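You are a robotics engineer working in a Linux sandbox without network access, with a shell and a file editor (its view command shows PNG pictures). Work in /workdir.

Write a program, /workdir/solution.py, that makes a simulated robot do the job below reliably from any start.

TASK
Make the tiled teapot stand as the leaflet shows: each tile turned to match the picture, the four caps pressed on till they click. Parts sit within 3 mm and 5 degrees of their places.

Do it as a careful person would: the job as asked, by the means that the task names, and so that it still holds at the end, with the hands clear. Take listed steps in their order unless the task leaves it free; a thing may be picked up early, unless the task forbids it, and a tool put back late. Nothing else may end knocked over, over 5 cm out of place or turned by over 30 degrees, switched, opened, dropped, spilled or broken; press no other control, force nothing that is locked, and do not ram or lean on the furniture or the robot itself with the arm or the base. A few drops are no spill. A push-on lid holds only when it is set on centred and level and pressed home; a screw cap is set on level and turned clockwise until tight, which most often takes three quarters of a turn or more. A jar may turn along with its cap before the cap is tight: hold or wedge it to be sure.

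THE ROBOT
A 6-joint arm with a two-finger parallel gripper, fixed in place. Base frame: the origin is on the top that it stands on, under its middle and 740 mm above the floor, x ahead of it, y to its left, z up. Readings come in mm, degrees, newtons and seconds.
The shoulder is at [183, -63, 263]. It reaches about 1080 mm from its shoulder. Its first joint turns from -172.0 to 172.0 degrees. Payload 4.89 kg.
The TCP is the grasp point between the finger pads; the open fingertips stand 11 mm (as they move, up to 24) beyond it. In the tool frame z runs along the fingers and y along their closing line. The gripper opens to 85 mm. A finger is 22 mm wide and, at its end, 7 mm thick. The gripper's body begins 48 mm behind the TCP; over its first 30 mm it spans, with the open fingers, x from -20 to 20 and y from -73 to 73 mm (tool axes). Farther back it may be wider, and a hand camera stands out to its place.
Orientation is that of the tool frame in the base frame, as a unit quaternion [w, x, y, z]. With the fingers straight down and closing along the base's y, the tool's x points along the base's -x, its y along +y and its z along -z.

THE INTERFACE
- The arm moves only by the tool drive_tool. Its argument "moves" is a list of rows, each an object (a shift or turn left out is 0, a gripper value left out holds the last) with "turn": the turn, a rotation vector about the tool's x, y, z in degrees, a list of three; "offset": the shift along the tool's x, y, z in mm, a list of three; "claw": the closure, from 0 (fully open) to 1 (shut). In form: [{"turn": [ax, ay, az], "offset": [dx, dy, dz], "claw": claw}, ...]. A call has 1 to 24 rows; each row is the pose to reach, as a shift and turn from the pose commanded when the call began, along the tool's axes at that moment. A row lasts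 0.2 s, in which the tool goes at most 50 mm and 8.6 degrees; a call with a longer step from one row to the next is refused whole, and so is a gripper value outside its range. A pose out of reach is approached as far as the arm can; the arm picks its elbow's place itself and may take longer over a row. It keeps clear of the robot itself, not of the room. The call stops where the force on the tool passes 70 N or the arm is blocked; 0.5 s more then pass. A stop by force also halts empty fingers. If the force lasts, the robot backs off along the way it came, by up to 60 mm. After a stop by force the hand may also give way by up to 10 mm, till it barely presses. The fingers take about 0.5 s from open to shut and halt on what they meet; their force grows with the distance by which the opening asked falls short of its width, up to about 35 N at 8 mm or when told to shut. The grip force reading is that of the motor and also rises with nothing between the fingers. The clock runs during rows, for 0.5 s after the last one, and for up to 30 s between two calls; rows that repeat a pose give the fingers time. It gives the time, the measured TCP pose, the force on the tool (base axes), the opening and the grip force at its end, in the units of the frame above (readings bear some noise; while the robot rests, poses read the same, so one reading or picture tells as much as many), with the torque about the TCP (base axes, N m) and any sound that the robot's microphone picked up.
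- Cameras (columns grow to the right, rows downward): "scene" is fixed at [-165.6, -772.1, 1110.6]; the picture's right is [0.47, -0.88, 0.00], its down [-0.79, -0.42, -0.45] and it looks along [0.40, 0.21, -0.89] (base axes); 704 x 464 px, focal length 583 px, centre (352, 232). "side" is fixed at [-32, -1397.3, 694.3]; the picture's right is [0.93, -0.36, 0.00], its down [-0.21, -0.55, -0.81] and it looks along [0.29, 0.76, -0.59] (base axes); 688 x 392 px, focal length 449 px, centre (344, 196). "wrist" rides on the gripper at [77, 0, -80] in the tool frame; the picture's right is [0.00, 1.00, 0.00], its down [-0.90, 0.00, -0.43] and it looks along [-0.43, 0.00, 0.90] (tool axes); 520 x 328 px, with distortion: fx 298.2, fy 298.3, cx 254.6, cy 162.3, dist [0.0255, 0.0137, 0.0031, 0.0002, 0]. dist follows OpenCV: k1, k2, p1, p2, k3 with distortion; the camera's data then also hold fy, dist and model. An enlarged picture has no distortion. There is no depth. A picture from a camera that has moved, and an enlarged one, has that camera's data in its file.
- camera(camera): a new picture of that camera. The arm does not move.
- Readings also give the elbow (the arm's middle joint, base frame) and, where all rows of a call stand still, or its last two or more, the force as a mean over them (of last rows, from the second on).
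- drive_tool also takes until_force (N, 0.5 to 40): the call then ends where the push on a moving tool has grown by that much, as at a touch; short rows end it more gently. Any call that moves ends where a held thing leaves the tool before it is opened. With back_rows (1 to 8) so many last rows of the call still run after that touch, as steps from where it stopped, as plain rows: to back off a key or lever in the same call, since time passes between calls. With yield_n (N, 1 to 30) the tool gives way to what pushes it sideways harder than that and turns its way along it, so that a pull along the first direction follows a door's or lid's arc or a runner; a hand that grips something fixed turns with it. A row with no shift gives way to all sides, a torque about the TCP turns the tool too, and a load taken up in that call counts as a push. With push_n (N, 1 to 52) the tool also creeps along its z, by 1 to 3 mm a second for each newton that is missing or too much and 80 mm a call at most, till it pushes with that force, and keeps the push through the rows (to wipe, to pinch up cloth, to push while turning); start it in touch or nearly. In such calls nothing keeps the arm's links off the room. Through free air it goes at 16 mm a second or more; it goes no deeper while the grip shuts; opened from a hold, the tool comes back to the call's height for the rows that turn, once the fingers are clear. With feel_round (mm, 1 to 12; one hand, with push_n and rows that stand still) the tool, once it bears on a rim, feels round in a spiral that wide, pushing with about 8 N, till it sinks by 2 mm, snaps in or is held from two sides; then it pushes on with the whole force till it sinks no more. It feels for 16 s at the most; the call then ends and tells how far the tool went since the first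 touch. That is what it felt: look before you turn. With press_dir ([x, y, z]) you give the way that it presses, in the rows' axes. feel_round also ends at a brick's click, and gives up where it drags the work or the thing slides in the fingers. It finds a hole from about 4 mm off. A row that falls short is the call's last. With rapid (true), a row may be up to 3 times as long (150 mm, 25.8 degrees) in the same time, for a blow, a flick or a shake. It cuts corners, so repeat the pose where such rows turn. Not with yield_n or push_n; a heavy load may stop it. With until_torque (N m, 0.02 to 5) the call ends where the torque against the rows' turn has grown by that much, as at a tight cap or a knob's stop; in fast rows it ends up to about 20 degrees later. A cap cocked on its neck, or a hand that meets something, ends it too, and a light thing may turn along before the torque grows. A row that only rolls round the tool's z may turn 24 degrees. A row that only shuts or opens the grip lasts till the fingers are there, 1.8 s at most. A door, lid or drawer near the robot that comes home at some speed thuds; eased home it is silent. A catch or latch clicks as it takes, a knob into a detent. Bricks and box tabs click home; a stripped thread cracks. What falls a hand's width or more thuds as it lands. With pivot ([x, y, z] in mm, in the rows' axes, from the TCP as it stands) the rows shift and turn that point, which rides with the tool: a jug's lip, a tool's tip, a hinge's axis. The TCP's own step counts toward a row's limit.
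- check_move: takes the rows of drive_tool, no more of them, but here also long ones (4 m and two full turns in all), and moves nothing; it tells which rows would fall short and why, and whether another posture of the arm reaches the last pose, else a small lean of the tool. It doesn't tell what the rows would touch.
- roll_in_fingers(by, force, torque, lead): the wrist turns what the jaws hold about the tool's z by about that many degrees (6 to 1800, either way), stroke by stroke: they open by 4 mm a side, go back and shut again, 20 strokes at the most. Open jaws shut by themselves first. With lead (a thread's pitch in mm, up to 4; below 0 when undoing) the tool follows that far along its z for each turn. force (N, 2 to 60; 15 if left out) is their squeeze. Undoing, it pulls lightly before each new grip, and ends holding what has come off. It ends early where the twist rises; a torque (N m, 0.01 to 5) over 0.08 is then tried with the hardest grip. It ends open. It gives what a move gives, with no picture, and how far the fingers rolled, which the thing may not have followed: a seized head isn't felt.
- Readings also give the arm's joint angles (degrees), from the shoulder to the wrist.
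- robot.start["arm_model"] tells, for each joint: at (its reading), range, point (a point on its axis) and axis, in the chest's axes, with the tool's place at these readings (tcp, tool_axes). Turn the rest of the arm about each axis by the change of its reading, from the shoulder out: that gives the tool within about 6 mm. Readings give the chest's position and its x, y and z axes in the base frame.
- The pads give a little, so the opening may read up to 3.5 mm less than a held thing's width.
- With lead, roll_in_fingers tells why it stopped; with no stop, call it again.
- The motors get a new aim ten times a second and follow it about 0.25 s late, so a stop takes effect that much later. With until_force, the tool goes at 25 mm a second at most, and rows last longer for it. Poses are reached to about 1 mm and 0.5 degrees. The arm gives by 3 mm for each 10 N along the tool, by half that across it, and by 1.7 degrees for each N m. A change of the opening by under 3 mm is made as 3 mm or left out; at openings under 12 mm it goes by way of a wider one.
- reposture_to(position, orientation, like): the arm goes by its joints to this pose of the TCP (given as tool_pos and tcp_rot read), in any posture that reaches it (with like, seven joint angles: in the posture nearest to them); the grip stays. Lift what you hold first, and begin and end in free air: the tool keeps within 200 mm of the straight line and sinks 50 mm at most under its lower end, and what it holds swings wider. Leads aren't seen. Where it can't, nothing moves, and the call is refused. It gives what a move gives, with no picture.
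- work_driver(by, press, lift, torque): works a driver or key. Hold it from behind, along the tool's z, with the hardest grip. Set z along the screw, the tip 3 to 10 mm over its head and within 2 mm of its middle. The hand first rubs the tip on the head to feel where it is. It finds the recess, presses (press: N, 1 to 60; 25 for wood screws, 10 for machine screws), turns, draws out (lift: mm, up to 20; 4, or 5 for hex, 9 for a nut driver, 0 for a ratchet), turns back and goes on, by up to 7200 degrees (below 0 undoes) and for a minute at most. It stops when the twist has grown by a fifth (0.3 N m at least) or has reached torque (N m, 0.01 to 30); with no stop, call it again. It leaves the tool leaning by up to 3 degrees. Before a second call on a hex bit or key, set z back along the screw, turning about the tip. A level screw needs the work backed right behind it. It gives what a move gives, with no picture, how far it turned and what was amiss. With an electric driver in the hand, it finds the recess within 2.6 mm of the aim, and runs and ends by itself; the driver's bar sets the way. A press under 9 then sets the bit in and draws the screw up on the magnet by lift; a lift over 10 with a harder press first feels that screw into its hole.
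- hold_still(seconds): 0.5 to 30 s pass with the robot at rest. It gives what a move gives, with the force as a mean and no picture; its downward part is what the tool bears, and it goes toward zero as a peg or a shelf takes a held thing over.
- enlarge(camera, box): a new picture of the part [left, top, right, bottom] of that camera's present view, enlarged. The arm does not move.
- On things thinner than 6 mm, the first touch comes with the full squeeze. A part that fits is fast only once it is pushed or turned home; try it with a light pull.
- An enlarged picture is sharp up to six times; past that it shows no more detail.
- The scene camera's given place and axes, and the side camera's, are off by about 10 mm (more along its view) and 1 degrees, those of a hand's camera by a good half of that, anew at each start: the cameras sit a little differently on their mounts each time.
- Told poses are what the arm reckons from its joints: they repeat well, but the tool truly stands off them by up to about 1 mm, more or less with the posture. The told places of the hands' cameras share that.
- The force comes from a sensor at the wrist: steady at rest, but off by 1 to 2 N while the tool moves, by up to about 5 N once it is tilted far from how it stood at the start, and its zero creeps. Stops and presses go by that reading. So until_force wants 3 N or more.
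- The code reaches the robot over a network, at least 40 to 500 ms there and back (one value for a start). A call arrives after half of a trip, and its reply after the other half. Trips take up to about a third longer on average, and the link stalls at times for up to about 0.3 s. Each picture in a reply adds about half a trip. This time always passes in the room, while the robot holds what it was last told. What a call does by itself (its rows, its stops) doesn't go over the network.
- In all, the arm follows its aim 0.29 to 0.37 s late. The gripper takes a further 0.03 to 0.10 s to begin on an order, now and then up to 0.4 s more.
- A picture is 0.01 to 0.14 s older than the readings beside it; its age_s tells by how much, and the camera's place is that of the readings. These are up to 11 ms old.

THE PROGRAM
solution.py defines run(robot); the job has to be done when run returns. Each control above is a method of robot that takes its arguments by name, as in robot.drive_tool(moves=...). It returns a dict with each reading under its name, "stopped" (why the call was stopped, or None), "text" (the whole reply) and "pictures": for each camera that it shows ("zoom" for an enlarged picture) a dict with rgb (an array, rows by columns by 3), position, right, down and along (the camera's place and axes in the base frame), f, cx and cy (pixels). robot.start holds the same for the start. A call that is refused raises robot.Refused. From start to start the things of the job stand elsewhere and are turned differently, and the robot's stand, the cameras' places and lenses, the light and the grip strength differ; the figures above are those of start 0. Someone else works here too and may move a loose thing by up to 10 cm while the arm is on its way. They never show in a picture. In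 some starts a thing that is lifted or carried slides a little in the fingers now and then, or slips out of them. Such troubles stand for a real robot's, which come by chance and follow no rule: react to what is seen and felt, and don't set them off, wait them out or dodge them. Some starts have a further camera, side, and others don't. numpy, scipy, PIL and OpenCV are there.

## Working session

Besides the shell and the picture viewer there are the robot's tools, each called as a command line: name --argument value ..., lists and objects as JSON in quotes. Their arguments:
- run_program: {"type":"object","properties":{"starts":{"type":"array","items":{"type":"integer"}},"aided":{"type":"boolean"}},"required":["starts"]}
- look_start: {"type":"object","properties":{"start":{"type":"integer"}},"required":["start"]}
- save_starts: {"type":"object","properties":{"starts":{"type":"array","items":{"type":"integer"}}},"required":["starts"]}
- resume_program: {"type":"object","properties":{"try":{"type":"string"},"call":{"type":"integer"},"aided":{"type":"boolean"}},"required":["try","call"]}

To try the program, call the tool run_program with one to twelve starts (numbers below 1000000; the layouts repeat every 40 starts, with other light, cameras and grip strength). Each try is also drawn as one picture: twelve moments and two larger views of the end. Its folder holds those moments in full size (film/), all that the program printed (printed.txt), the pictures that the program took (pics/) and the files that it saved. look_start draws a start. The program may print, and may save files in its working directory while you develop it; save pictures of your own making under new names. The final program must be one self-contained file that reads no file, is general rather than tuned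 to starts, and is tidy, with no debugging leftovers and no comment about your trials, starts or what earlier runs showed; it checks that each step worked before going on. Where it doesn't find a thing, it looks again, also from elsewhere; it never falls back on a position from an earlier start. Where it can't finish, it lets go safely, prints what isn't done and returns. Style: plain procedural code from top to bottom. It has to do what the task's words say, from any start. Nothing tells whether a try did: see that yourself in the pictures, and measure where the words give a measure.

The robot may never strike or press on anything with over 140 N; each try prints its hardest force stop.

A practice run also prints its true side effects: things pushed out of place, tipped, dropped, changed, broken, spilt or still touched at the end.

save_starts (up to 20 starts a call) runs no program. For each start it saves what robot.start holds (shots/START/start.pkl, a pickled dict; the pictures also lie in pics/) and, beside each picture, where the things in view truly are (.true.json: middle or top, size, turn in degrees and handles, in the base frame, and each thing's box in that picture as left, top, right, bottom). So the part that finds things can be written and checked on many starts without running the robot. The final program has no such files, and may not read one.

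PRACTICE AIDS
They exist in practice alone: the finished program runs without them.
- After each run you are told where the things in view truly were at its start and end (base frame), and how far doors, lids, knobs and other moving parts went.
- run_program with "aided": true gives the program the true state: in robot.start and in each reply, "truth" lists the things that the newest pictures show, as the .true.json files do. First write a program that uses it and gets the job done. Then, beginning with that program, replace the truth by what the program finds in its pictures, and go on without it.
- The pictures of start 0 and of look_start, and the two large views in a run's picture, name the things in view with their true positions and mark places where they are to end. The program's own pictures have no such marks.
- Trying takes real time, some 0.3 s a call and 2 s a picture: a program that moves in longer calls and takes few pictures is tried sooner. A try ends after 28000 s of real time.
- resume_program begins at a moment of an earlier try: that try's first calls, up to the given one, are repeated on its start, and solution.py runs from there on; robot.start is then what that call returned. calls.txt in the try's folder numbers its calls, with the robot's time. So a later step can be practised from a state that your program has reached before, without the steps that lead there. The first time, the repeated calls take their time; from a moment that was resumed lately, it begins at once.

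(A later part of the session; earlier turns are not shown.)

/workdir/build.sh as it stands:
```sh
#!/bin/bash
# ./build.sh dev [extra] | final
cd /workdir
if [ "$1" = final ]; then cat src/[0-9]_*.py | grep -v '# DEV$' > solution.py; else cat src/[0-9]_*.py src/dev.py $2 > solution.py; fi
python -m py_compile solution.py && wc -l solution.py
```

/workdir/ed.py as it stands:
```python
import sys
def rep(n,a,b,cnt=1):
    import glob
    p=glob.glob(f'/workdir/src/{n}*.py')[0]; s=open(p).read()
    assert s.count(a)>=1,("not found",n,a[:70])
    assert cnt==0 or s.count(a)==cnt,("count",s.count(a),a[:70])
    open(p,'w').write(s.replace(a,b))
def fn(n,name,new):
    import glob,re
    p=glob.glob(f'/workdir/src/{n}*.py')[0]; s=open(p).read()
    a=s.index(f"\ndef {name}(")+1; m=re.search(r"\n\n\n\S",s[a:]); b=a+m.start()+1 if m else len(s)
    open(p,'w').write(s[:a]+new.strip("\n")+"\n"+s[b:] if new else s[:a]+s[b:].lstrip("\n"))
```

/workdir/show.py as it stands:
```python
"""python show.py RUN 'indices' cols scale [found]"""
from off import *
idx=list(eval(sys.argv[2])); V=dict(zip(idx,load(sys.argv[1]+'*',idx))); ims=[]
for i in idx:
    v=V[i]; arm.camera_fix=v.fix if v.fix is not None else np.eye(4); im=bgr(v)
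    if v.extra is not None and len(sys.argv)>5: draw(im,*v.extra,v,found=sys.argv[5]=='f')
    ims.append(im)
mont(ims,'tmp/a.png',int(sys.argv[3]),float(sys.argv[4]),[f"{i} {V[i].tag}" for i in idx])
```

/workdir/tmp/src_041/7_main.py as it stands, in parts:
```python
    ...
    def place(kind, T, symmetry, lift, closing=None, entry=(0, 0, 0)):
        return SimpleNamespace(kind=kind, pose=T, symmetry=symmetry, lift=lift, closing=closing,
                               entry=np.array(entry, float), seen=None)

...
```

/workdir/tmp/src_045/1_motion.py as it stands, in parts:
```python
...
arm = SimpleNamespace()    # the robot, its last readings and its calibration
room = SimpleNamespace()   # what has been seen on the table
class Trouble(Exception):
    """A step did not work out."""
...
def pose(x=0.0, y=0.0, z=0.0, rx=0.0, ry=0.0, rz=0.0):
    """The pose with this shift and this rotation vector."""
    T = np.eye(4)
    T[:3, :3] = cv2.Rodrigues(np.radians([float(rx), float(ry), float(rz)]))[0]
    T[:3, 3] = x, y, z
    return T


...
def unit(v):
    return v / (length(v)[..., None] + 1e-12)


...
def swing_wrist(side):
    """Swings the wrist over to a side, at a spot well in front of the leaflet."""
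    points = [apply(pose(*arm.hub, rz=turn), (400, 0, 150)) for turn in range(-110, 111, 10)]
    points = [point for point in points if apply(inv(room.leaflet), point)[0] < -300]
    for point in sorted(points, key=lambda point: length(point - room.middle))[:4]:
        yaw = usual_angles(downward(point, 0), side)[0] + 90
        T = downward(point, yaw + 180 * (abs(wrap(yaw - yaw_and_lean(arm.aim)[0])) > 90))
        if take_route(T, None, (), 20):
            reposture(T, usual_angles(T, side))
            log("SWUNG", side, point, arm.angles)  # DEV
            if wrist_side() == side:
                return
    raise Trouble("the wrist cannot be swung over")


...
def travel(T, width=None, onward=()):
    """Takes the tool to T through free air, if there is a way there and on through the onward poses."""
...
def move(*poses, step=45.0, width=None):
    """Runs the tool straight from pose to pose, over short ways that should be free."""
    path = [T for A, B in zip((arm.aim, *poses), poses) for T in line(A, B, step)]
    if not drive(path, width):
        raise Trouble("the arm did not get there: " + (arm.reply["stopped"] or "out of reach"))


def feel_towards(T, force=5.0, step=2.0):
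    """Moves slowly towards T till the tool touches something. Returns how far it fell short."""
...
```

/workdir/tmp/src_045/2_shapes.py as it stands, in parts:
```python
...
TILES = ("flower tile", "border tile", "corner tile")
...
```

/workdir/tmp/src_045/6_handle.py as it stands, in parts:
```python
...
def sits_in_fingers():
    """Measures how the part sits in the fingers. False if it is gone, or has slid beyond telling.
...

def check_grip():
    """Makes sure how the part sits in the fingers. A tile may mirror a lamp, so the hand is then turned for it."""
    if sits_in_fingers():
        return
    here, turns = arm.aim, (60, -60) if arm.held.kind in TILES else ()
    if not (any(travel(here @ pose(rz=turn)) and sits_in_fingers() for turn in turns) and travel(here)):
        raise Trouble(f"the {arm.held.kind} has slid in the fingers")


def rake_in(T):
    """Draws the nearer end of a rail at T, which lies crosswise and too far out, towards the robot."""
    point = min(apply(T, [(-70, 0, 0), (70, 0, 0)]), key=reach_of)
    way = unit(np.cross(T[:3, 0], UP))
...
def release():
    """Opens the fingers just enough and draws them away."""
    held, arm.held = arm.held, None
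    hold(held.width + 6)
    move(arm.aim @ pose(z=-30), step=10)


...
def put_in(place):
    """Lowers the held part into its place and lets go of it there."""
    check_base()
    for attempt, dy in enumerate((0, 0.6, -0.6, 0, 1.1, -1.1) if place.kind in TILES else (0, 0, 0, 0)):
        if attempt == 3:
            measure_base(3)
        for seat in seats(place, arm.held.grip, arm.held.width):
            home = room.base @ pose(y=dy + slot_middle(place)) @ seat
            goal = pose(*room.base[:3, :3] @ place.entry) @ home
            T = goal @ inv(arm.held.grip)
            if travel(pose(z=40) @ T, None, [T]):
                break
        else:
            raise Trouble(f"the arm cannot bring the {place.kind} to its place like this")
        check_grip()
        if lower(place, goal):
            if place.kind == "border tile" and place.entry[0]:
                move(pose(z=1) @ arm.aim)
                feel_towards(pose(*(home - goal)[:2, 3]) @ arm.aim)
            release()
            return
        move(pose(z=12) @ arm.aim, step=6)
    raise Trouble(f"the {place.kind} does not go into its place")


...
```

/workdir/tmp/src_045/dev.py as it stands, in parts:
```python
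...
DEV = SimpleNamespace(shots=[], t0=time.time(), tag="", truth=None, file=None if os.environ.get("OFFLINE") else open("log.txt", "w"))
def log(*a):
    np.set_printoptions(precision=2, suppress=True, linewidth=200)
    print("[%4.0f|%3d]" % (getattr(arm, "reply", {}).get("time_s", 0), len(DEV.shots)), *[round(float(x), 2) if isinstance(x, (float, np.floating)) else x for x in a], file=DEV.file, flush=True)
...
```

```bash
cd /workdir && cat src/5_look.py; cat src/dev.py
```

```text
# ---------------------------------------------------------------- looking round

LEVEL = (20, 20, 0, 0, 0, 5)     # the slack of a thing that stands flat on the table
SIDEWAYS = (1, 1, 1, 0, 0, 0)    # the slack for the small errors of a single view


def yaws_near(yaw, step=30):
    return sorted(yaw + np.arange(-180, 180, step), key=lambda other: abs(other - yaw))


def present_yaw():
    return yaw_and_lean(arm.aim)[0]


def look_at(point, distance, yaws, sideways=0.0):
    """Brings the hand camera this far from a point, at the first yaw that the arm can get to."""
    in_view = apply(arm.camera_mount @ arm.camera_fix, (sideways, -0.06 * distance, distance))
    axis = np.cross(UP, unit(to_easy_reach(point)))
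    for lean, yaw in sorted(product((0, 10, 20, 30), enumerate(yaws)), key=lambda way: way[0] + 2.5 * way[1][0]):
        T = downward(point, yaw[1], lean * axis) @ pose(*-in_view)
        if room.leaflet is None:
            T = at_height(T, max(T[2, 3], SURVEY_Z))
        if hand_room(T, OPEN) > 10 and travel(T, None if arm.held else OPEN):
            return True
    return False


def survey():
    """Pictures of the whole work area from above; from other places at each call."""
    room.surveys += 1
    arm.side = 1
    DEV.tag = "survey"  # DEV
    first = bearing(arm.aim[:3, 3] - room.middle) + 17 * room.surveys
    views = []
    for radius, turns in ((400, range(0, 360, 36)), (130, range(315, 0, -90))):
        for turn in turns:
            point = apply(pose(*room.middle, rz=first + turn), (radius, 0, 0))
            point += max(0, 270 - reach_of(point)) * unit(to_easy_reach(point))
            if look_at(point, 430, yaws_near(first + turn + 180, 45)):
                views.append(take_view())
    if not views:
        raise Trouble("the hand camera cannot be brought over the table")
    return views


def find_base_and_leaflet(views):
    """Finds the base, and the leaflet on its stand, which the arm has to keep clear of.

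    The base's x axis is made to point away from one who reads the leaflet.
    """
    def best_fit(kind, z, radius, least):
        fits = []
        for score, rough in spot(kind, plan_view(views, room.middle, radius, 7), 0.4)[:5]:
            T, quality = measure(kind, at_height(rough, z), views, 30, LEVEL, fine=10)
            fits.append((score * (quality + 0.1), T))
        merit, T = max(fits, key=lambda fit: fit[0], default=(0, None))
        log(kind, [round(float(s), 2) for s, _ in fits], numbers(T) if merit else None)  # DEV
        if merit < least:
            raise Trouble(f"the {kind} is not to be seen")
        return T

    base = best_fit("base", 0, 450, 0.16)
    room.middle = base[:3, 3]
    if room.leaflet is None:
        room.leaflet = best_fit("leaflet", 6, 500, 0.22)
    away = heading(room.leaflet if room.base is None else room.base)
    room.base = pose(*room.middle, rz=away + wrap(heading(base) - away, 90))


def without_fitted(view, kinds=PARTS):
    """The view with the parts of these kinds that are in the stand left out."""
    view = SimpleNamespace(**{**vars(view), "clear": view.clear.copy()})
    for place in room.places:
        if place.seen is not None and place.kind in kinds:
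            hide(view, shell(place.kind, room.base @ place.seen))
    return view


def base_views(yaw, distance, aim=(0, 0), sideways=0.0):
    """A picture of the base without what is on it, or none. aim is taken from the camera's side."""
    DEV.tag = "base"  # DEV
    point = apply(pose(*room.base[:3, 3], rz=yaw), (*aim, BASE_TOP))
    if not look_at(point, distance, yaws_near(yaw), sideways):
        return []
    return [without_fitted(take_view(shell("base", room.base), 15))]


def corner_views(yaw):
    """A picture of a corner of the base, from low enough for a held part to fall harmlessly."""
    return base_views(yaw, 175, (50, 70))


def measure_base(reach):
    """Measures the base from all four sides."""
    views = [view for yaw in square_yaw() + np.arange(0, 360, 90) for view in corner_views(yaw)]
    T, quality = measure("base", room.base, views, reach, LEVEL)
    if quality < 0.5:
        room.known = False
        raise Trouble("the base is no longer where it was seen")
    room.base = T


def calibrate():
    """Finds how the camera sits on the hand, from pictures of the base from all sides."""
    far, near, old_fix = [], [], arm.camera_fix
    for yaw in square_yaw() + np.arange(0, 360, 90):
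        far += base_views(yaw, 320, sideways=-80) + base_views(yaw, 320, sideways=80)
        near += corner_views(yaw)
    for views, reach, camera_slack in ((far + near, 25, (7, 7, 7, 1, 1, 1)), (near, 1.5, (1, 1, 0, 0, 0, 0))):
        room.base, quality = measure("base", room.base, views, reach, LEVEL, camera_slack)
        log("calibrated", numbers(room.base), quality, numbers(arm.camera_fix), len(views))  # DEV
        if quality < 0.55:
            arm.camera_fix = old_fix
            raise Trouble("the pictures of the base do not agree")


def square_yaw():
    """The yaw nearest to the present one that is square to the base."""
    return present_yaw() + wrap(heading(room.base) - present_yaw(), 90)


def is_fitted(kind, T):
    """Whether a part at about T is one that is already in its place."""
    return any(apart(T, room.base @ place.seen) < 11 and T[2, 3] < place.seen[2, 3] + 6
               and abs(wrap(heading(T) - heading(room.base @ place.seen), place.symmetry)) < 20
               for place in room.places if place.kind == kind and place.seen is not None)


def spot_loose(kind, view, middle, radius):
    """Like spot, for the parts in a view that are not yet fitted."""
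    alike = [] if kind in TILES else TILES if kind == "face-down tile" else [kind]
    view = without_fitted(without_yellow(view) if kind == "rail" else view, alike)
    hide(view, shell("leaflet", room.leaflet))
    doubt = {"rail": 0, "cap": 0.3}.get(kind, 0.1)     # much on the stand looks like a cap or a tile
    usual_height = {"rail": 14, "cap": 9}.get(kind, 20)
    return [(score - doubt * covers("base", room.base, T[:3, 3], 12), T)
            for score, T in spot(kind, plan_view([view], middle, radius, usual_height), 0.6)
            if not is_fitted(kind, T)]


def add_hint(kind, T, score):
    """Notes where a part of a kind may lie. A score of 2 is for one that has been measured."""
    rivals = [hint for hint in room.hints if hint.kind == kind and apart(hint.pose, T) < 14]
    if all(hint.score <= score for hint in rivals):
        room.hints = [hint for hint in room.hints if all(hint is not rival for rival in rivals)]
        room.hints.append(SimpleNamespace(kind=kind, pose=T, score=score))


def gather_hints(views):
    """Notes what the survey's pictures show of loose parts and of free table."""
    room.hints = []
    wanted = {place.kind for place in (*room.places, room.turned_up) if place.seen is None}
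    for view, kind in product(views, wanted):
        for score, T in spot_loose(kind, view, apply(camera_of(view), 400 * UP), 330):
            add_hint(kind, T, score)
    room.plan = plan_view(views, room.middle, 560, 0)


def ways_to_lie(kind, on_stand):
    """The ways in which a part may lie, as poses from the rough one, with the slack of each."""
    if kind.endswith("tile"):
        return [(pose(0, 0, 0, *lean, 0) @ pose(z=-TILE_THICK / 2), (6, 6, 6, 10, 10, 8))
                for lean in [(0, 0), *disc(0, 0, 17)[::12]]]
    if kind == "rail":
        return [(pose(ry=slope) @ pose(rx=roll), (8, 6, 6, 0.3, 3, 3))
                for slope, roll in product((0, 8, -8) if on_stand else (0,), (0, 35, 90, 180, 270, 325))]
    rolls = [(0, 0), (0, 180), *product(range(0, 360, 45), (40, 90))]
    return [(pose(rz=yaw) @ pose(ry=roll), (5, 5, 5, *[12 if roll % 180 else 2] * 2, 0)) for yaw, roll in rolls]


def bore_facing(T, view):
    """How squarely the end of a cap at T that should have the bore faces the camera."""
    return -unit(apply(inv(T), camera_of(view)[:3, 3]))[2]


def shows_bore(T, view):
    """Whether a view shows the bore's sharp rim where a cap at T should have it."""
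    T = measure("cap", T, [view], 2, SIDEWAYS)[0]
    circles = apply(T, [lifted(disc(0, 0, radius), -CAP_HALF) for radius in np.linspace(2.4, 6.4, 11)])
    shades = np.log(sample(cv2.GaussianBlur(view.rgb, (0, 0), 1), project(view, circles)[0]).mean(2) + 10)
    rim, face = (np.median(steps.max(0)) for steps in np.split(np.abs(np.diff(shades, axis=0)), [6]))
    log("   bore", rim, face, bore_facing(T, view))  # DEV
    return rim > 2.5 * face + 0.02


def measure_cap(T, views):
    """Tells the ends of a cap apart, whose outline fits T. Returns its pose and the quality."""
    ways = [measure("cap", T @ pose(rx=turn), views, 3, (3, 3, 3, 3, 3, 0), fine=1.2)[0] for turn in (0, 180)]
    with_bore = [T for T in ways if any(shows_bore(T, view) for view in views if bore_facing(T, view) > 0.3)]
    T = min(with_bore or ways, key=lambda T: max(bore_facing(T, view) for view in views))
    quality = np.mean([measure("cap", T, [view], 2, SIDEWAYS)[1] for view in views])
    for ground in (0, BOARD_TOP):
        if abs(T[2, 2]) > 0.99 and abs(T[2, 3] - CAP_HALF - ground) < 3:
            T = pose(*T[:2, 3], ground + CAP_HALF, rx=180 * (T[2, 2] < 0))
    return T, quality


def unpainted_share(T, view):
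    """The share of the upper face of a tile at T that a view shows without colour."""
    rgb = sample(view.rgb, project(view, apply(T, [lifted(disc(0, 0, 19), TILE_THICK / 2)]))[0])
    return np.mean(rgb.min(2) > 0.65 * rgb.max(2))


def measure_loose(kind, rough, views):
    """The pose of a loose part that best explains the views, and its quality."""
    def evidence(fit):
        return fit[1] * (sum(len(visible_edges(kind, fit[0], view)) for view in views) if kind == "rail" else 1)

    for home in (room.base @ place.pose for place in room.places if place.kind == kind == "rail"):
        if covers(kind, home, rough[:3, 3], 6) and abs(home[:3, 0] @ rough[:3, 0]) > 0.99:
            bare = [without_fitted(view, [kind]) for view in views]
            T, quality = measure(kind, pose(z=3) @ home, bare, 4, (0, 0, 3, 0, 3, 0), fine=2)
            if quality > 0.7:       # it hangs on the pins
                return T, quality
    sight, on_stand = (camera_of(views[0]) - rough)[:3, 3], covers("base", room.base, rough[:3, 3], 20)
    fits = [measure(kind, pose(*rise * sight / sight[2]) @ rough @ lie, views, 6, slack)
            for rise in ((0, 8, 16, 24) if on_stand else (0,)) for lie, slack in ways_to_lie(kind, on_stand)]
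    log("   lies", [(round(tilt(T)), round(float(q), 2), round(evidence((T, q)))) for T, q in sorted(fits, key=evidence)[::-1][:7]])  # DEV
    T, quality = max(fits, key=evidence)
    if kind == "cap":
        return measure_cap(T, views)
    if kind == "face-down tile":
        quality *= min(unpainted_share(T, view) for view in views) ** 2
    frame = lying_frame(kind, T)        # what lies nearly level is taken to lie level
    return frame @ (inv(frame) @ T).round(), quality


def examine(kind, hint):
    """Looks closely where a part may lie. Returns its pose and the pictures, or None."""
    def promise(one):
        score, T = one
        return score - min(apart(T, hint.pose), 40) / 200 - 0.15 * sum(apart(T, other) < 15 for other in tried)

    DEV.tag = "examine " + kind  # DEV
    yaw, tried = present_yaw(), []
    if kind == "rail":
        yaw += wrap(heading(hint.pose) + 90 - yaw, 180)
    for _ in range(3 if hint.score > 0.78 or reach_of(hint.pose[:3, 3]) < 250 else 1):
        if not look_at(hint.pose[:3, 3], 210, yaws_near(yaw), -40):
            return None
        yaw = present_yaw()
        found = spot_loose(kind, take_view(), hint.pose[:3, 3], 200)
        log("examine", kind, hint.pose[:3, 3], round(float(hint.score), 2), [(round(float(s), 2), round(apart(T, hint.pose))) for s, T in found][:5])  # DEV
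        if found:
            rough = max(found, key=promise)[1]
            tried.append(rough)
            views = [take_view(shell(kind, rough), 22)]
            # From one side alone, it stays open which way a cap leans, and whether a white tile only mirrors a lamp.
            for turn, sideways in ((120, -40), (240, -40)) if kind in ("cap", "face-down tile") else ((0, 50),):
                if look_at(rough[:3, 3], 210, yaws_near(yaw + turn), sideways):
                    views.append(take_view(shell(kind, rough), 22))
            T, quality = measure_loose(kind, rough, views)
            log("   ->", T[:3, 3], "yaw", heading(T), "tilt", tilt(T), "q", quality, dev_truth(kind, T)); dev_mark(kind, T); DEV.shots[-1]["rough"] = rough, len(views)  # DEV
            if quality > 0.6 and not is_fitted(kind, T):
                for score, other in found:
                    if other is not rough and (score > 0.9 or apart(other, hint.pose) < 14):
                        add_hint(kind, other, score)
                return T, views
        yaw += 150 if kind == "rail" else 100
    return None


def upset(T, place):
    """By what angle a part at T has to be turned over for its place."""
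    return abs(tilt(T) - tilt(place.pose))


def find_part(place):
    """Like examine, for any part for a place; if possible one that litters the stand or lies the right way up."""
    def suits(T, angle=50):
        return upset(T, place) < angle or covers("base", room.base, T[:3, 3], 20)

    def promise(hint):
        return hint.score if hint.score < 2 or suits(hint.pose) else 0.78 - upset(hint.pose, place) / 1e4

    for search in range(3):
        if search:
            gather_hints(survey())
        for _ in range(14):
            hints = [hint for hint in room.hints if hint.kind == place.kind]
            if place.kind == "rail" and search < 2:
                hints = [hint for hint in hints if hint.score != 2 or suits(hint.pose, 130)]
            if not hints:
                break
            hint = max(hints, key=promise)
            room.hints = [other for other in room.hints if other is not hint]
            found = examine(place.kind, hint)
            if found:
                add_hint(place.kind, found[0], 2)
                if suits(found[0]) or (hint.score == 2 and apart(found[0], hint.pose) < 14):
                    return found
    return None


def greenness(plan):
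    return cv2.GaussianBlur(plan.shades[..., 1] - plan.shades[..., 0], (5, 5), 1.5)


def table_greenness():
    """How green the survey's pictures show the table round the base."""
    places = room.plan.places
    rim = covers("base", room.base, places, 30) & ~covers("base", room.base, places, 10)
    return np.nanmedian(greenness(room.plan)[rim])


def free_spots():
    """Spots in easy reach where the survey showed bare table, the best first, with the taken places round each."""
    places = room.plan.places
    bare = (greenness(room.plan) > table_greenness() - 0.09) & ~covers("base", room.base, places, 20)
    bare[[0, -1]] = bare[:, [0, -1]] = False
    space = CELL * cv2.distanceTransform(np.uint8(bare), cv2.DIST_L2, 5)
    headroom = obstacle_distance(places + 60 * UP)
    awkward = length(to_easy_reach(places)) + length(places - room.middle) / 3
    merit = np.minimum(space, 160) + 0.5 * np.minimum(headroom, 280) - 0.3 * awkward
    merit -= 20 * sum(length(places - used) < 80 for used in room.used_spots)
    merit[(space < 55) | (apply(inv(room.leaflet), places)[..., 0] > -60)] = -np.inf
    merit[(reach_of(places) < 320) | (reach_of(places) > (850 if arm.side > 0 else 570))] = -np.inf
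    while merit.max() > -np.inf:
        middle = places[np.unravel_index(merit.argmax(), merit.shape)]
        merit[length(places - middle) < 60] = -np.inf
        if any(best_posture(downward(middle + TRAVEL_Z * UP, yaw))[0] > 25 for yaw in (0, 180)):
            yield middle, places[~bare & (length(places - middle) < 260)]


def taken_now(middle, radius):
    """Looks anew at the table round a spot. Returns the places there that are not bare."""
    DEV.tag = "free"  # DEV
    aims = apply(pose(*middle, rz=present_yaw()), [(0.4 * radius, 60, 0), (-0.4 * radius, -60, 0)])
    views = [take_view() for aim in aims if look_at(aim, 190, yaws_near(present_yaw()))]
    if not views:
        return middle[None]
    plan = plan_view(views, middle, radius, 0)
    green = greenness(plan)
    log("free spot", middle, table_greenness(), np.nanmin(green), np.nanmedian(green))  # DEV
    return plan.places[green < max(np.nanmedian(green), table_greenness() - 0.05) - 0.12]
import pickle, time, os
DEV = SimpleNamespace(shots=[], t0=time.time(), tag="", truth=None, file=None if os.environ.get("OFFLINE") else open("log.txt", "w"))
def log(*a):
    np.set_printoptions(precision=2, suppress=True, linewidth=200)
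    print("[%4.0f|%3d]" % (getattr(arm, "reply", {}).get("time_s", 0), len(DEV.shots)), *[round(float(x), 2) if isinstance(x, (float, np.floating)) else x for x in a], file=DEV.file, flush=True)
def dev_note(reply):
    known = ("time_s", "tool_pos", "tcp_rot", "ft_force", "wrist_torque", "grip_width", "grasp_force", "joint angles", "elbow", "joints allow", "chest ", "stops so far")
    extra = [l for l in reply["text"].split("\n") if not l.startswith(known) and "as much as was asked" not in l and "mean" not in l]
    if extra: log("   !!", " | ".join(extra)[:300])
def dev_shot(reply):
    p = dict(reply["pictures"]["zoom"]); p.pop("rgb"); p["jpg"] = cv2.imencode(".jpg", reply["pictures"]["zoom"]["rgb"][:, :, ::-1], [cv2.IMWRITE_JPEG_QUALITY, 95, cv2.IMWRITE_JPEG_SAMPLING_FACTOR, cv2.IMWRITE_JPEG_SAMPLING_FACTOR_444])[1]
    p.update(T=arm.tool, aim=arm.aim, width=arm.width, tag=DEV.tag, truth=reply.get("truth"), fix=getattr(arm, "camera_fix", None), gains=getattr(room, "gains", None)); DEV.shots.append(p)
def dev_save():
    pickle.dump(DEV.shots, open("shots.pkl", "wb"))
def dev_truth(kind, T):
    tr = [t for t in (DEV.shots[-1].get("truth") or []) if kind in t["name"]] if DEV.shots else []
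    if not tr: return ""
    t = min(tr, key=lambda t: length(t["centre"] - T[:3, 3]))
    return "| truth off %s yaw %s tilt %s" % (np.round(T[:3, 3] - t["centre"], 1), t.get("yaw"), t.get("tilt"))
def dev_mark(kind, T):
    if DEV.shots: DEV.shots[-1]["extra"] = (kind, T)
class DevRobot:
    def __init__(self, robot): self.robot, self.calls = robot, 0
    def __getattr__(self, name):
        thing = getattr(self.robot, name)
        if name in ("start", "Refused"): return thing
        def call(**kw):
            self.calls += 1
            return thing(**kw)
        return call
def dev_state():
    a = {k: v for k, v in vars(arm).items() if k not in ("robot", "reply", "lens")}
    a["lens"] = SimpleNamespace(**{k: v for k, v in vars(arm.lens).items() if k not in ("rgb", "light", "clear")})
    r = {k: v for k, v in vars(room).items() if k != "plan"}
    if not os.path.exists("plan.pkl"): pickle.dump(room.plan, open("plan.pkl", "wb"))
    DEV.states[arm.robot.calls] = pickle.dumps((a, r)); pickle.dump(DEV.states, open("states.pkl", "wb"))
    return "call %d" % arm.robot.calls
DEV.states = {}
def dev_resume(robot, run, call):
    a, r = pickle.loads(pickle.load(open(f"/workdir/runs/{run}/states.pkl", "rb"))[call])
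    vars(arm).update(a); vars(room).update(r); room.bad_grips = []; room.used_spots = []; room.plan = pickle.load(open(f"/workdir/runs/{run}/plan.pkl", "rb"))
    arm.robot = DevRobot(robot); arm.robot.calls = call; note(arm.robot.hold_still(seconds=0.5))
def tip_height(): return arm.tool[2, 3] - tip_reach(0)
DEV.resume = None
def dev_begin(robot):
    if DEV.resume: dev_resume(robot.robot, *DEV.resume)
_begin = begin
def begin(robot):
    if DEV.resume:
        robot = SimpleNamespace(start=pickle.load(open("/workdir/shots/0/start.pkl", "rb")))
    _begin(robot)
```

```bash
cd /workdir && ./lg 043_start29 2440 2760 170 | head -120
```

```text
[2448|328] SWUNG -1 <function spot at 0x7f8ef2b65bc0> [-39.7 25. 0. 105.7 -49.2 -89.9 89.9]
[2469|333] examine cap [ 486.3 -246.05 9. ] 0.99 [(0.99, 0), (0.82, 115)]
[2485|336] bore 0.04 0.07 0.91
[2485|336] bore 0.1 0.08 0.91
[2485|336] bore 0.12 0.08 0.9
[2485|336] -> [ 485.56 -243.06 15. ] yaw 0.0 tilt 0.0 q 0.87 
[2485|336] plan cost 217.53 yaw -60.0 lean 10.0 stance [ 0. 10. 0.] True room 259.44
[2494|337] pregrasp [ 0.2 -0.21 -0.05 0.03 -0.15 -0.01] 0.92
[2499|337] gripped 16.0 of 15.9 force [-1.2 -0.4 -0.6] [ 0.11 0.14 0.02 0. 0.07 -0.18]
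[2502|338] held [-0.05 0.16 -0.01] [ 0.06 0.06 -0.02] at [ 0.28 0.06 22.12] q 1.0 w 16.0 
[2506|339] base check [ 0.02 -0.17 0.06] 0.99
[2510|340] held [-0. 0. 0.] [0. 0. 0.] at [ 0.28 0.06 22.12] q 0.0 w 16.0 
[2510|340] TROUBLE the cap has slid in the fingers
[2520|342] free spot [ 372.38 -352.77 0. ] 0.16 0.08 0.16
[2527|342] set down -0.26 [ 372.68 -352.78 5.76] 0.21
[2530|342] ===== cap [-82. 82.] call 1623
[2532|343] examine cap [ 372.68 -352.78 8. ] 1.5 [(0.99, 0), (0.98, 134)]
[2546|345] SWUNG 1 <function spot at 0x7f8ef2b65bc0> [-39.7 2.6 0. 136.3 138.9 89.9 90. ]
[2550|346] bore 0.13 0.1 0.91
[2550|346] bore 0.08 0.07 0.91
[2550|346] bore 0.03 0.06 0.92
[2550|346] -> [ 372.83 -352.68 6. ] yaw 0.0 tilt 0.0 q 0.84 
[2550|346] plan cost 204.83 yaw 90.0 lean 10.0 stance [ 0. 10. 0.] True room 203.62
[2564|346] SWUNG -1 <function spot at 0x7f8ef2b65bc0> [-39.6 25. 0. 105.8 -49.1 -89.9 -89.9]
[2567|347] pregrasp [ 0.06 0.3 -0.17 0.04 -0.02 -0.07] 0.92
[2572|347] gripped 16.0 of 15.9 force [-1.2 -0.6 -0.3] [ 0.11 -0.19 -0.19 -0.07 0.14 -0.09]
[2575|348] held [-0.11 0.26 -0.02] [-0.08 0.05 -0.06] at [ 0.09 0.05 22.4 ] q 0.85 w 16.0 
[2580|349] base check [-0.19 0.12 0.02] 0.86
[2588|350] held [-0.38 -0.16 -0.07] [-0.22 0.44 -0.02] at [-0.13 0.49 22.38] q 0.5 w 16.0 
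[2588|350] TROUBLE the cap has slid in the fingers
[2598|352] free spot [ 372.38 -352.77 0. ] 0.16 0.09 0.16
[2604|352] set down -0.46 [ 372.37 -352.7 5.56] 0.23
[2607|352] ===== cap [-82. 82.] call 1667
[2611|353] base check [ 0.03 0.09 -0.03] 0.79
[2622|355] placed flower tile [-0.4 -0.8 0.22] [-0.02 0.08 0.15] q 0.93
[2622|355] placed border tile [-0.04 -0.53 0.18] [ 0.08 0.29 -0.05] q 1.0
[2622|355] placed border tile [-0.02 -0.96 0.2 ] [0.06 0.21 0.19] q 1.0
[2622|355] placed border tile [-0.43 -0.77 0.28] [ 0.01 -0.03 0.15] q 1.0
[2622|355] placed border tile [-0.39 -0.08 0.27] [-0.01 0.04 0.02] q 0.95
[2622|355] placed corner tile [-0.08 -0.52 0.24] [-0.06 -0.03 -0.05] q 1.0
[2622|355] placed corner tile [0.06 0.43 0.26] [-0.1 0.12 -0.05] q 1.0
[2622|355] placed corner tile [-0.12 -0.33 0.25] [-0.1 -0.05 0.28] q 0.98
[2622|355] placed corner tile [-0.11 -0.74 0.27] [-0.35 0.11 0.15] q 1.0
[2627|356] examine cap [ 372.37 -352.7 8. ] 1.5 [(0.99, 0)]
[2643|359] bore 0.06 0.05 0.91
[2643|359] bore 0.05 0.06 0.91
[2643|359] bore 0.15 0.12 0.91
[2643|359] -> [ 372.36 -352.49 6. ] yaw 0.0 tilt 0.0 q 0.85 
[2643|359] plan cost 204.81 yaw -90.0 lean 10.0 stance [ 0. 10. 0.] True room 197.65
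[2650|360] pregrasp [-0.03 -0.21 -0.23 -0.02 -0.01 -0.06] 0.83
[2656|360] gripped 15.6 of 15.9 force [-1.5 -0.7 -1.3] [-0.06 0.13 -0.22 -0.17 0.22 0.07]
[2658|361] held [-0.03 0.32 -0. ] [-0.09 0.04 -0.07] at [ 0.21 0.04 22.47] q 1.0 w 15.6 
[2663|362] base check [ 0.17 0. -0.08] 0.64
[2666|363] held [-0. -0. 0.] [ 0. -0. -0.] at [ 0.21 0.04 22.47] q 0.0 w 15.6 
[2666|363] TROUBLE the cap has slid in the fingers
[2676|365] free spot [ 372.38 -352.77 0. ] 0.16 0.09 0.16
[2682|365] set down -0.62 [ 372.42 -352.66 5.4 ] 0.09
[2685|365] ===== cap [-82. 82.] call 1715
[2689|366] base check [-0.02 0. 0. ] 0.74
[2699|368] placed flower tile [-0.21 -0.79 0.03] [0.02 0.08 0.14] q 0.94
[2699|368] placed border tile [ 0.17 -0.51 0. ] [-0.01 0.17 -0.13] q 1.0
[2699|368] placed border tile [ 0.16 -0.98 0.02] [0.04 0.13 0.12] q 1.0
[2699|368] placed border tile [-0.22 -0.78 0.1 ] [0.03 0.01 0.14] q 1.0
[2699|368] placed border tile [-0.23 -0.07 0.05] [0.02 0.06 0. ] q 0.95
[2699|368] placed corner tile [ 0.01 -0.61 0.09] [-0.56 0.79 -0.01] q 1.0
[2699|368] placed corner tile [0.1 0.56 0.03] [ 0.77 -0.43 0. ] q 1.0
[2699|368] placed corner tile [ 0.15 -0.24 0.07] [-0.54 0.69 0.34] q 0.98
[2699|368] placed corner tile [ 0.21 -0.84 0.07] [ 0.42 -0.38 0.2 ] q 1.0
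[2705|369] examine cap [ 372.42 -352.66 8. ] 1.5 [(0.99, 2)]
[2720|372] bore 0.06 0.05 0.91
[2720|372] bore 0.05 0.05 0.92
[2720|372] bore 0.15 0.12 0.91
[2720|372] -> [ 372.61 -352.57 6. ] yaw 0.0 tilt 0.0 q 0.85 
[2720|372] plan cost 204.94 yaw -90.0 lean 10.0 stance [ 0. 10. 0.] True room 197.89
[2728|373] pregrasp [-0.12 0.01 -0.15 -0.03 0.03 0.01] 0.87
[2733|373] gripped 15.6 of 15.9 force [-1.2 -0.6 -1.1] [ 0.19 -0.32 -0.27 -0.17 -0.1 0.07]
[2736|374] held [-0.01 0.22 -0. ] [ 0.1 0.05 -0.02] at [ 0.29 0.05 22.49] q 1.0 w 15.6 
[2740|375] base check [-0.95 0.81 0.96] 0.58
```

```bash
cd /workdir && ./lg 043_start29 2735 3000 170 | head -60; python show.py 043_start29 '[337,338,339,349,361,362,374,375]' 3 1 m
```

```text
[2736|374] held [-0.01 0.22 -0. ] [ 0.1 0.05 -0.02] at [ 0.29 0.05 22.49] q 1.0 w 15.6 
[2740|375] base check [-0.95 0.81 0.96] 0.58
[2766|380] held [-0.33 -0.01 -0.06] [-0.05 0.05 -0.02] at [ 0.23 0.1 22.48] q 0.53 w 16.0 
[2771|380] lined up 2 [0.85 0.89 0.9 0.75]
[2773|380] lowered [-0.02 0.46 6.98 0.02 -0.2 -0.39] F [-1.6 -0.6 -1.4] [0.01, -0.19, 0.0]
[2791|380] !! the tool went since the first touch: [-0.1, -0.3, -0.1]
[2791|380] felt round [ 0.55 -0.02 1.38 -0.01 -0.1 -1.07] F [-0.5 -0.8 7. ] [-0.01, -0.18, -0.01]
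[2802|380] cap top 42.68 [-1.1 -0.8 -0.3]
[2804|380] !! heard: snap
[2804|380] pressed 30 40.78 [ 1.2 -1.4 31.3]
[2806|380] ===== cap [-82. -82.] call 1779
[2810|381] examine cap [ 281.79 -167.27 9. ] 0.99 [(0.99, 3), (0.98, 96), (0.3, 142)]
[2822|384] bore 0.13 0.11 0.91
[2822|384] bore 0.1 0.08 0.91
[2822|384] bore 0.04 0.06 0.91
[2822|384] -> [ 280.59 -169.44 6. ] yaw 0.0 tilt 0.0 q 0.84 
[2822|384] plan cost 204.32 yaw 90.0 lean 0.0 stance [0. 0. 0.] True room 49.59
[2828|385] pregrasp [-0.13 0.12 -0.18 0.02 -0.05 -0.06] 0.9
[2834|385] gripped 15.6 of 15.9 force [-1.6 -0.6 -0.6] [ 0.22 0.24 0.16 0. -0. 0.16]
[2837|386] held [-0. -0.03 0. ] [ 0.14 0.12 -0.03] at [-0.08 0.12 20.15] q 1.0 w 15.6 
[2841|387] base check [-0.4 -0.18 -0.08] 0.95
[2844|388] held [-0.02 -0.01 0. ] [ 0.02 -0.03 -0.03] at [-0.06 0.09 20.12] q 1.0 w 15.6 
[2846|388] lined up 0 [ 0.38 -0.21 0.38 -0.2 ]
[2849|388] lowered [ 0.57 -0.16 1.78 -0.03 -0.23 0.02] F [-1.1 -0.2 2.8] [0.07, -0.23, -0.02]
[2856|388] cap top 42.28 [-1.5 -0.6 -0.7]
[2859|388] !! heard: snap
[2859|388] pressed 30 40.88 [-0.3 -1.3 30.2]
[2861|388] ===== cap [ 82. -82.] call 1814
[2870|388] SWUNG 1 <function spot at 0x7f8ef2b65bc0> [-39.6 2.6 0. 136.3 139. 90.1 90.2]
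[2903|393] examine cap [ 365.79 -213.27 9. ] 0.98 [(0.99, 4)]
[2914|396] bore 0.13 0.1 0.91
[2914|396] bore 0.06 0.04 0.91
[2914|396] bore 0.09 0.07 0.92
[2914|396] -> [ 369.43 -213.55 6. ] yaw 0.0 tilt 0.0 q 0.83 
[2914|396] plan cost 204.02 yaw -120.0 lean 0.0 stance [0. 0. 0.] True room 144.33
[2922|397] pregrasp [-0.07 0.02 -0.03 -0.02 0.02 -0.02] 0.92
[2927|397] gripped 15.6 of 15.9 force [-1.7 -0.7 -0.6] [ 0.22 -0.17 0.26 -0.21 0.14 -0. ]
[2930|398] held [ 0.02 -0.06 -0. ] [ 0.53 0.08 -0.05] at [ 0.26 0.08 19.88] q 1.0 w 15.6 
[2933|399] base check [-1.74 0.86 0.58] 0.58
[2960|404] held [ 0. -0.05 -0. ] [ 0.03 0.03 -0.04] at [ 0.29 0.11 19.84] q 1.0 w 15.6 
[2964|404] lined up 1 [-0.04 0.17 -0.05 0.12]
[2966|404] lowered [-0.33 0.3 2.06 -0.11 -0.18 -0.13] F [-1.7 -0.9 -1.2] [0.14, -0.29, -0.02]
[2974|404] cap top 42.38 [-1.7 -0.5 -0.4]
[2976|404] !! heard: snap
[2976|404] pressed 30 40.98 [-11.8 -0.8 30.3]
[2978|404] ===== None None call 1880
[2982|405] base check [-2.09 -0.21 -0.05] 0.86
```

View /workdir/tmp/a.png

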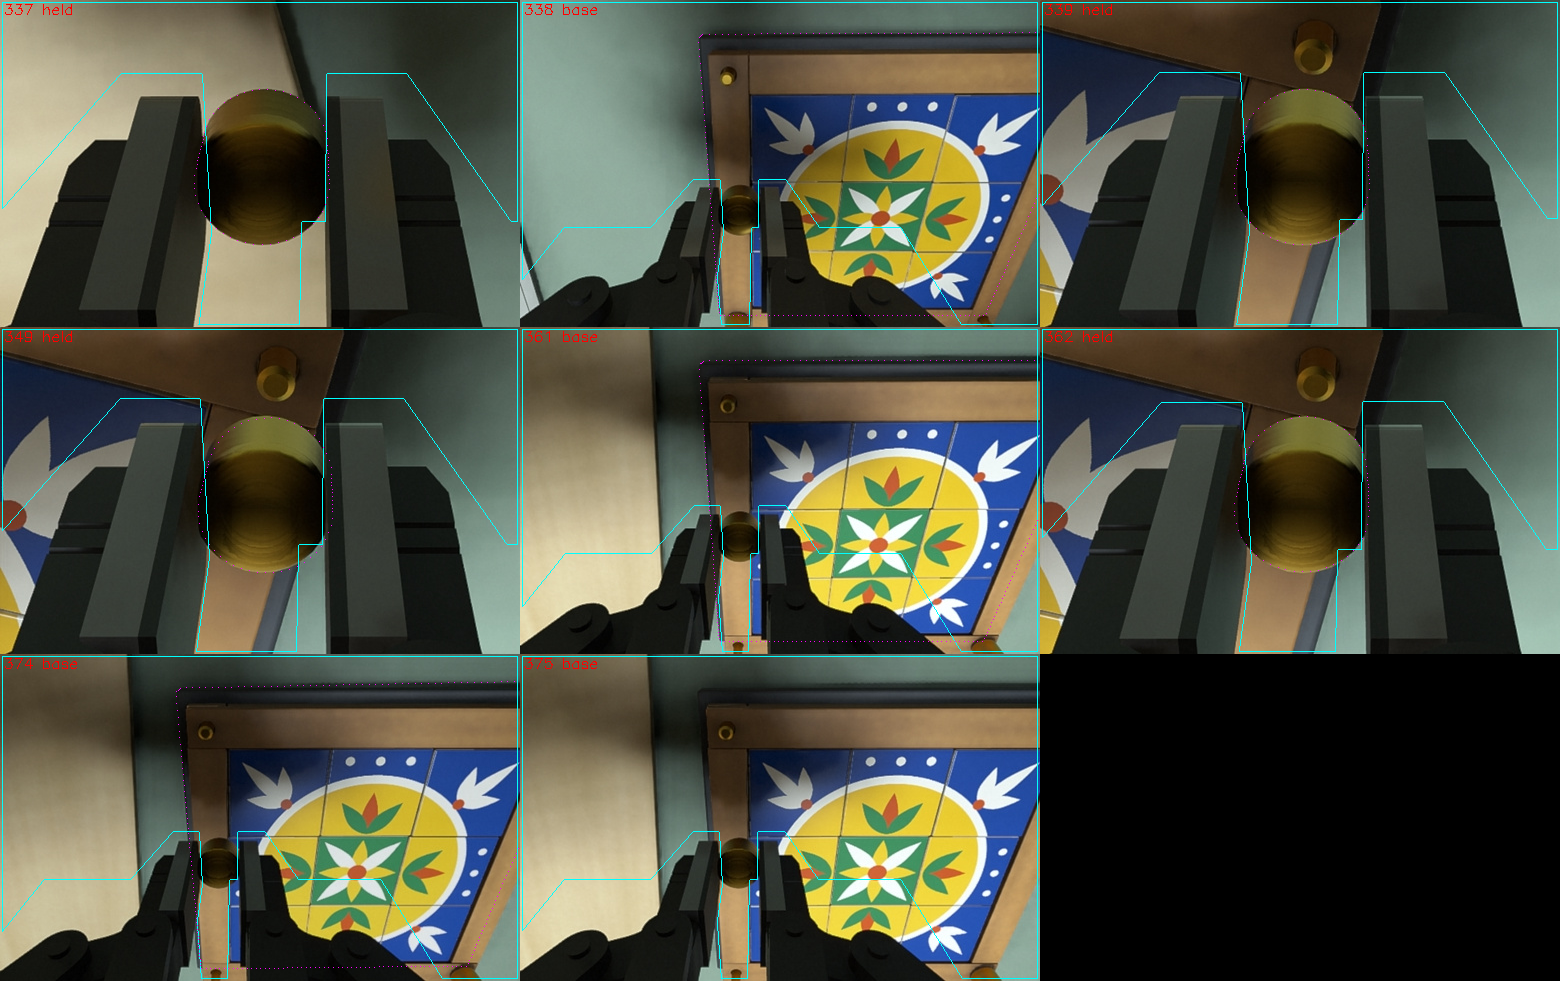

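```bash
cd /workdir && python - <<'E'
from ed import *
fn(6, "check_grip", '''def check_grip():
    """Makes sure how the part sits in the fingers.

    A tile may mirror a lamp and a cap may not show against the wood, so the hand is turned or shifted if need be.
    """
    if sits_in_fingers():
        return
    here = arm.aim
    others = [here @ (pose(rz=60 * way) if arm.held.kind in TILES else pose(y=30 * way)) for way in (1, -1)]
    if not (any(travel(T) and sits_in_fingers() for T in others) and travel(here)):
        raise Trouble(f"the {arm.held.kind} has slid in the fingers")
''')
rep(6, '''                feel_towards(pose(*(home - goal)[:2, 3]) @ arm.aim)
            release()
''', '''                feel_towards(pose(*(home - goal)[:2, 3]) @ arm.aim)
            if place.entry[2]:      # pushed outward on its pins, an upper rail drops past the lower ones' shoulders
                move(pose(*0.8 * unit((home - room.base)[:2, 3])) @ arm.aim)
                log("pushed out", arm.force)  # DEV
            release()
''')
rep(1, 'log("SWUNG", side, point, arm.angles)', 'log("SWUNG", side, point, arm.angles)')
E
./build.sh dev
```

```text
1924 solution.py
```

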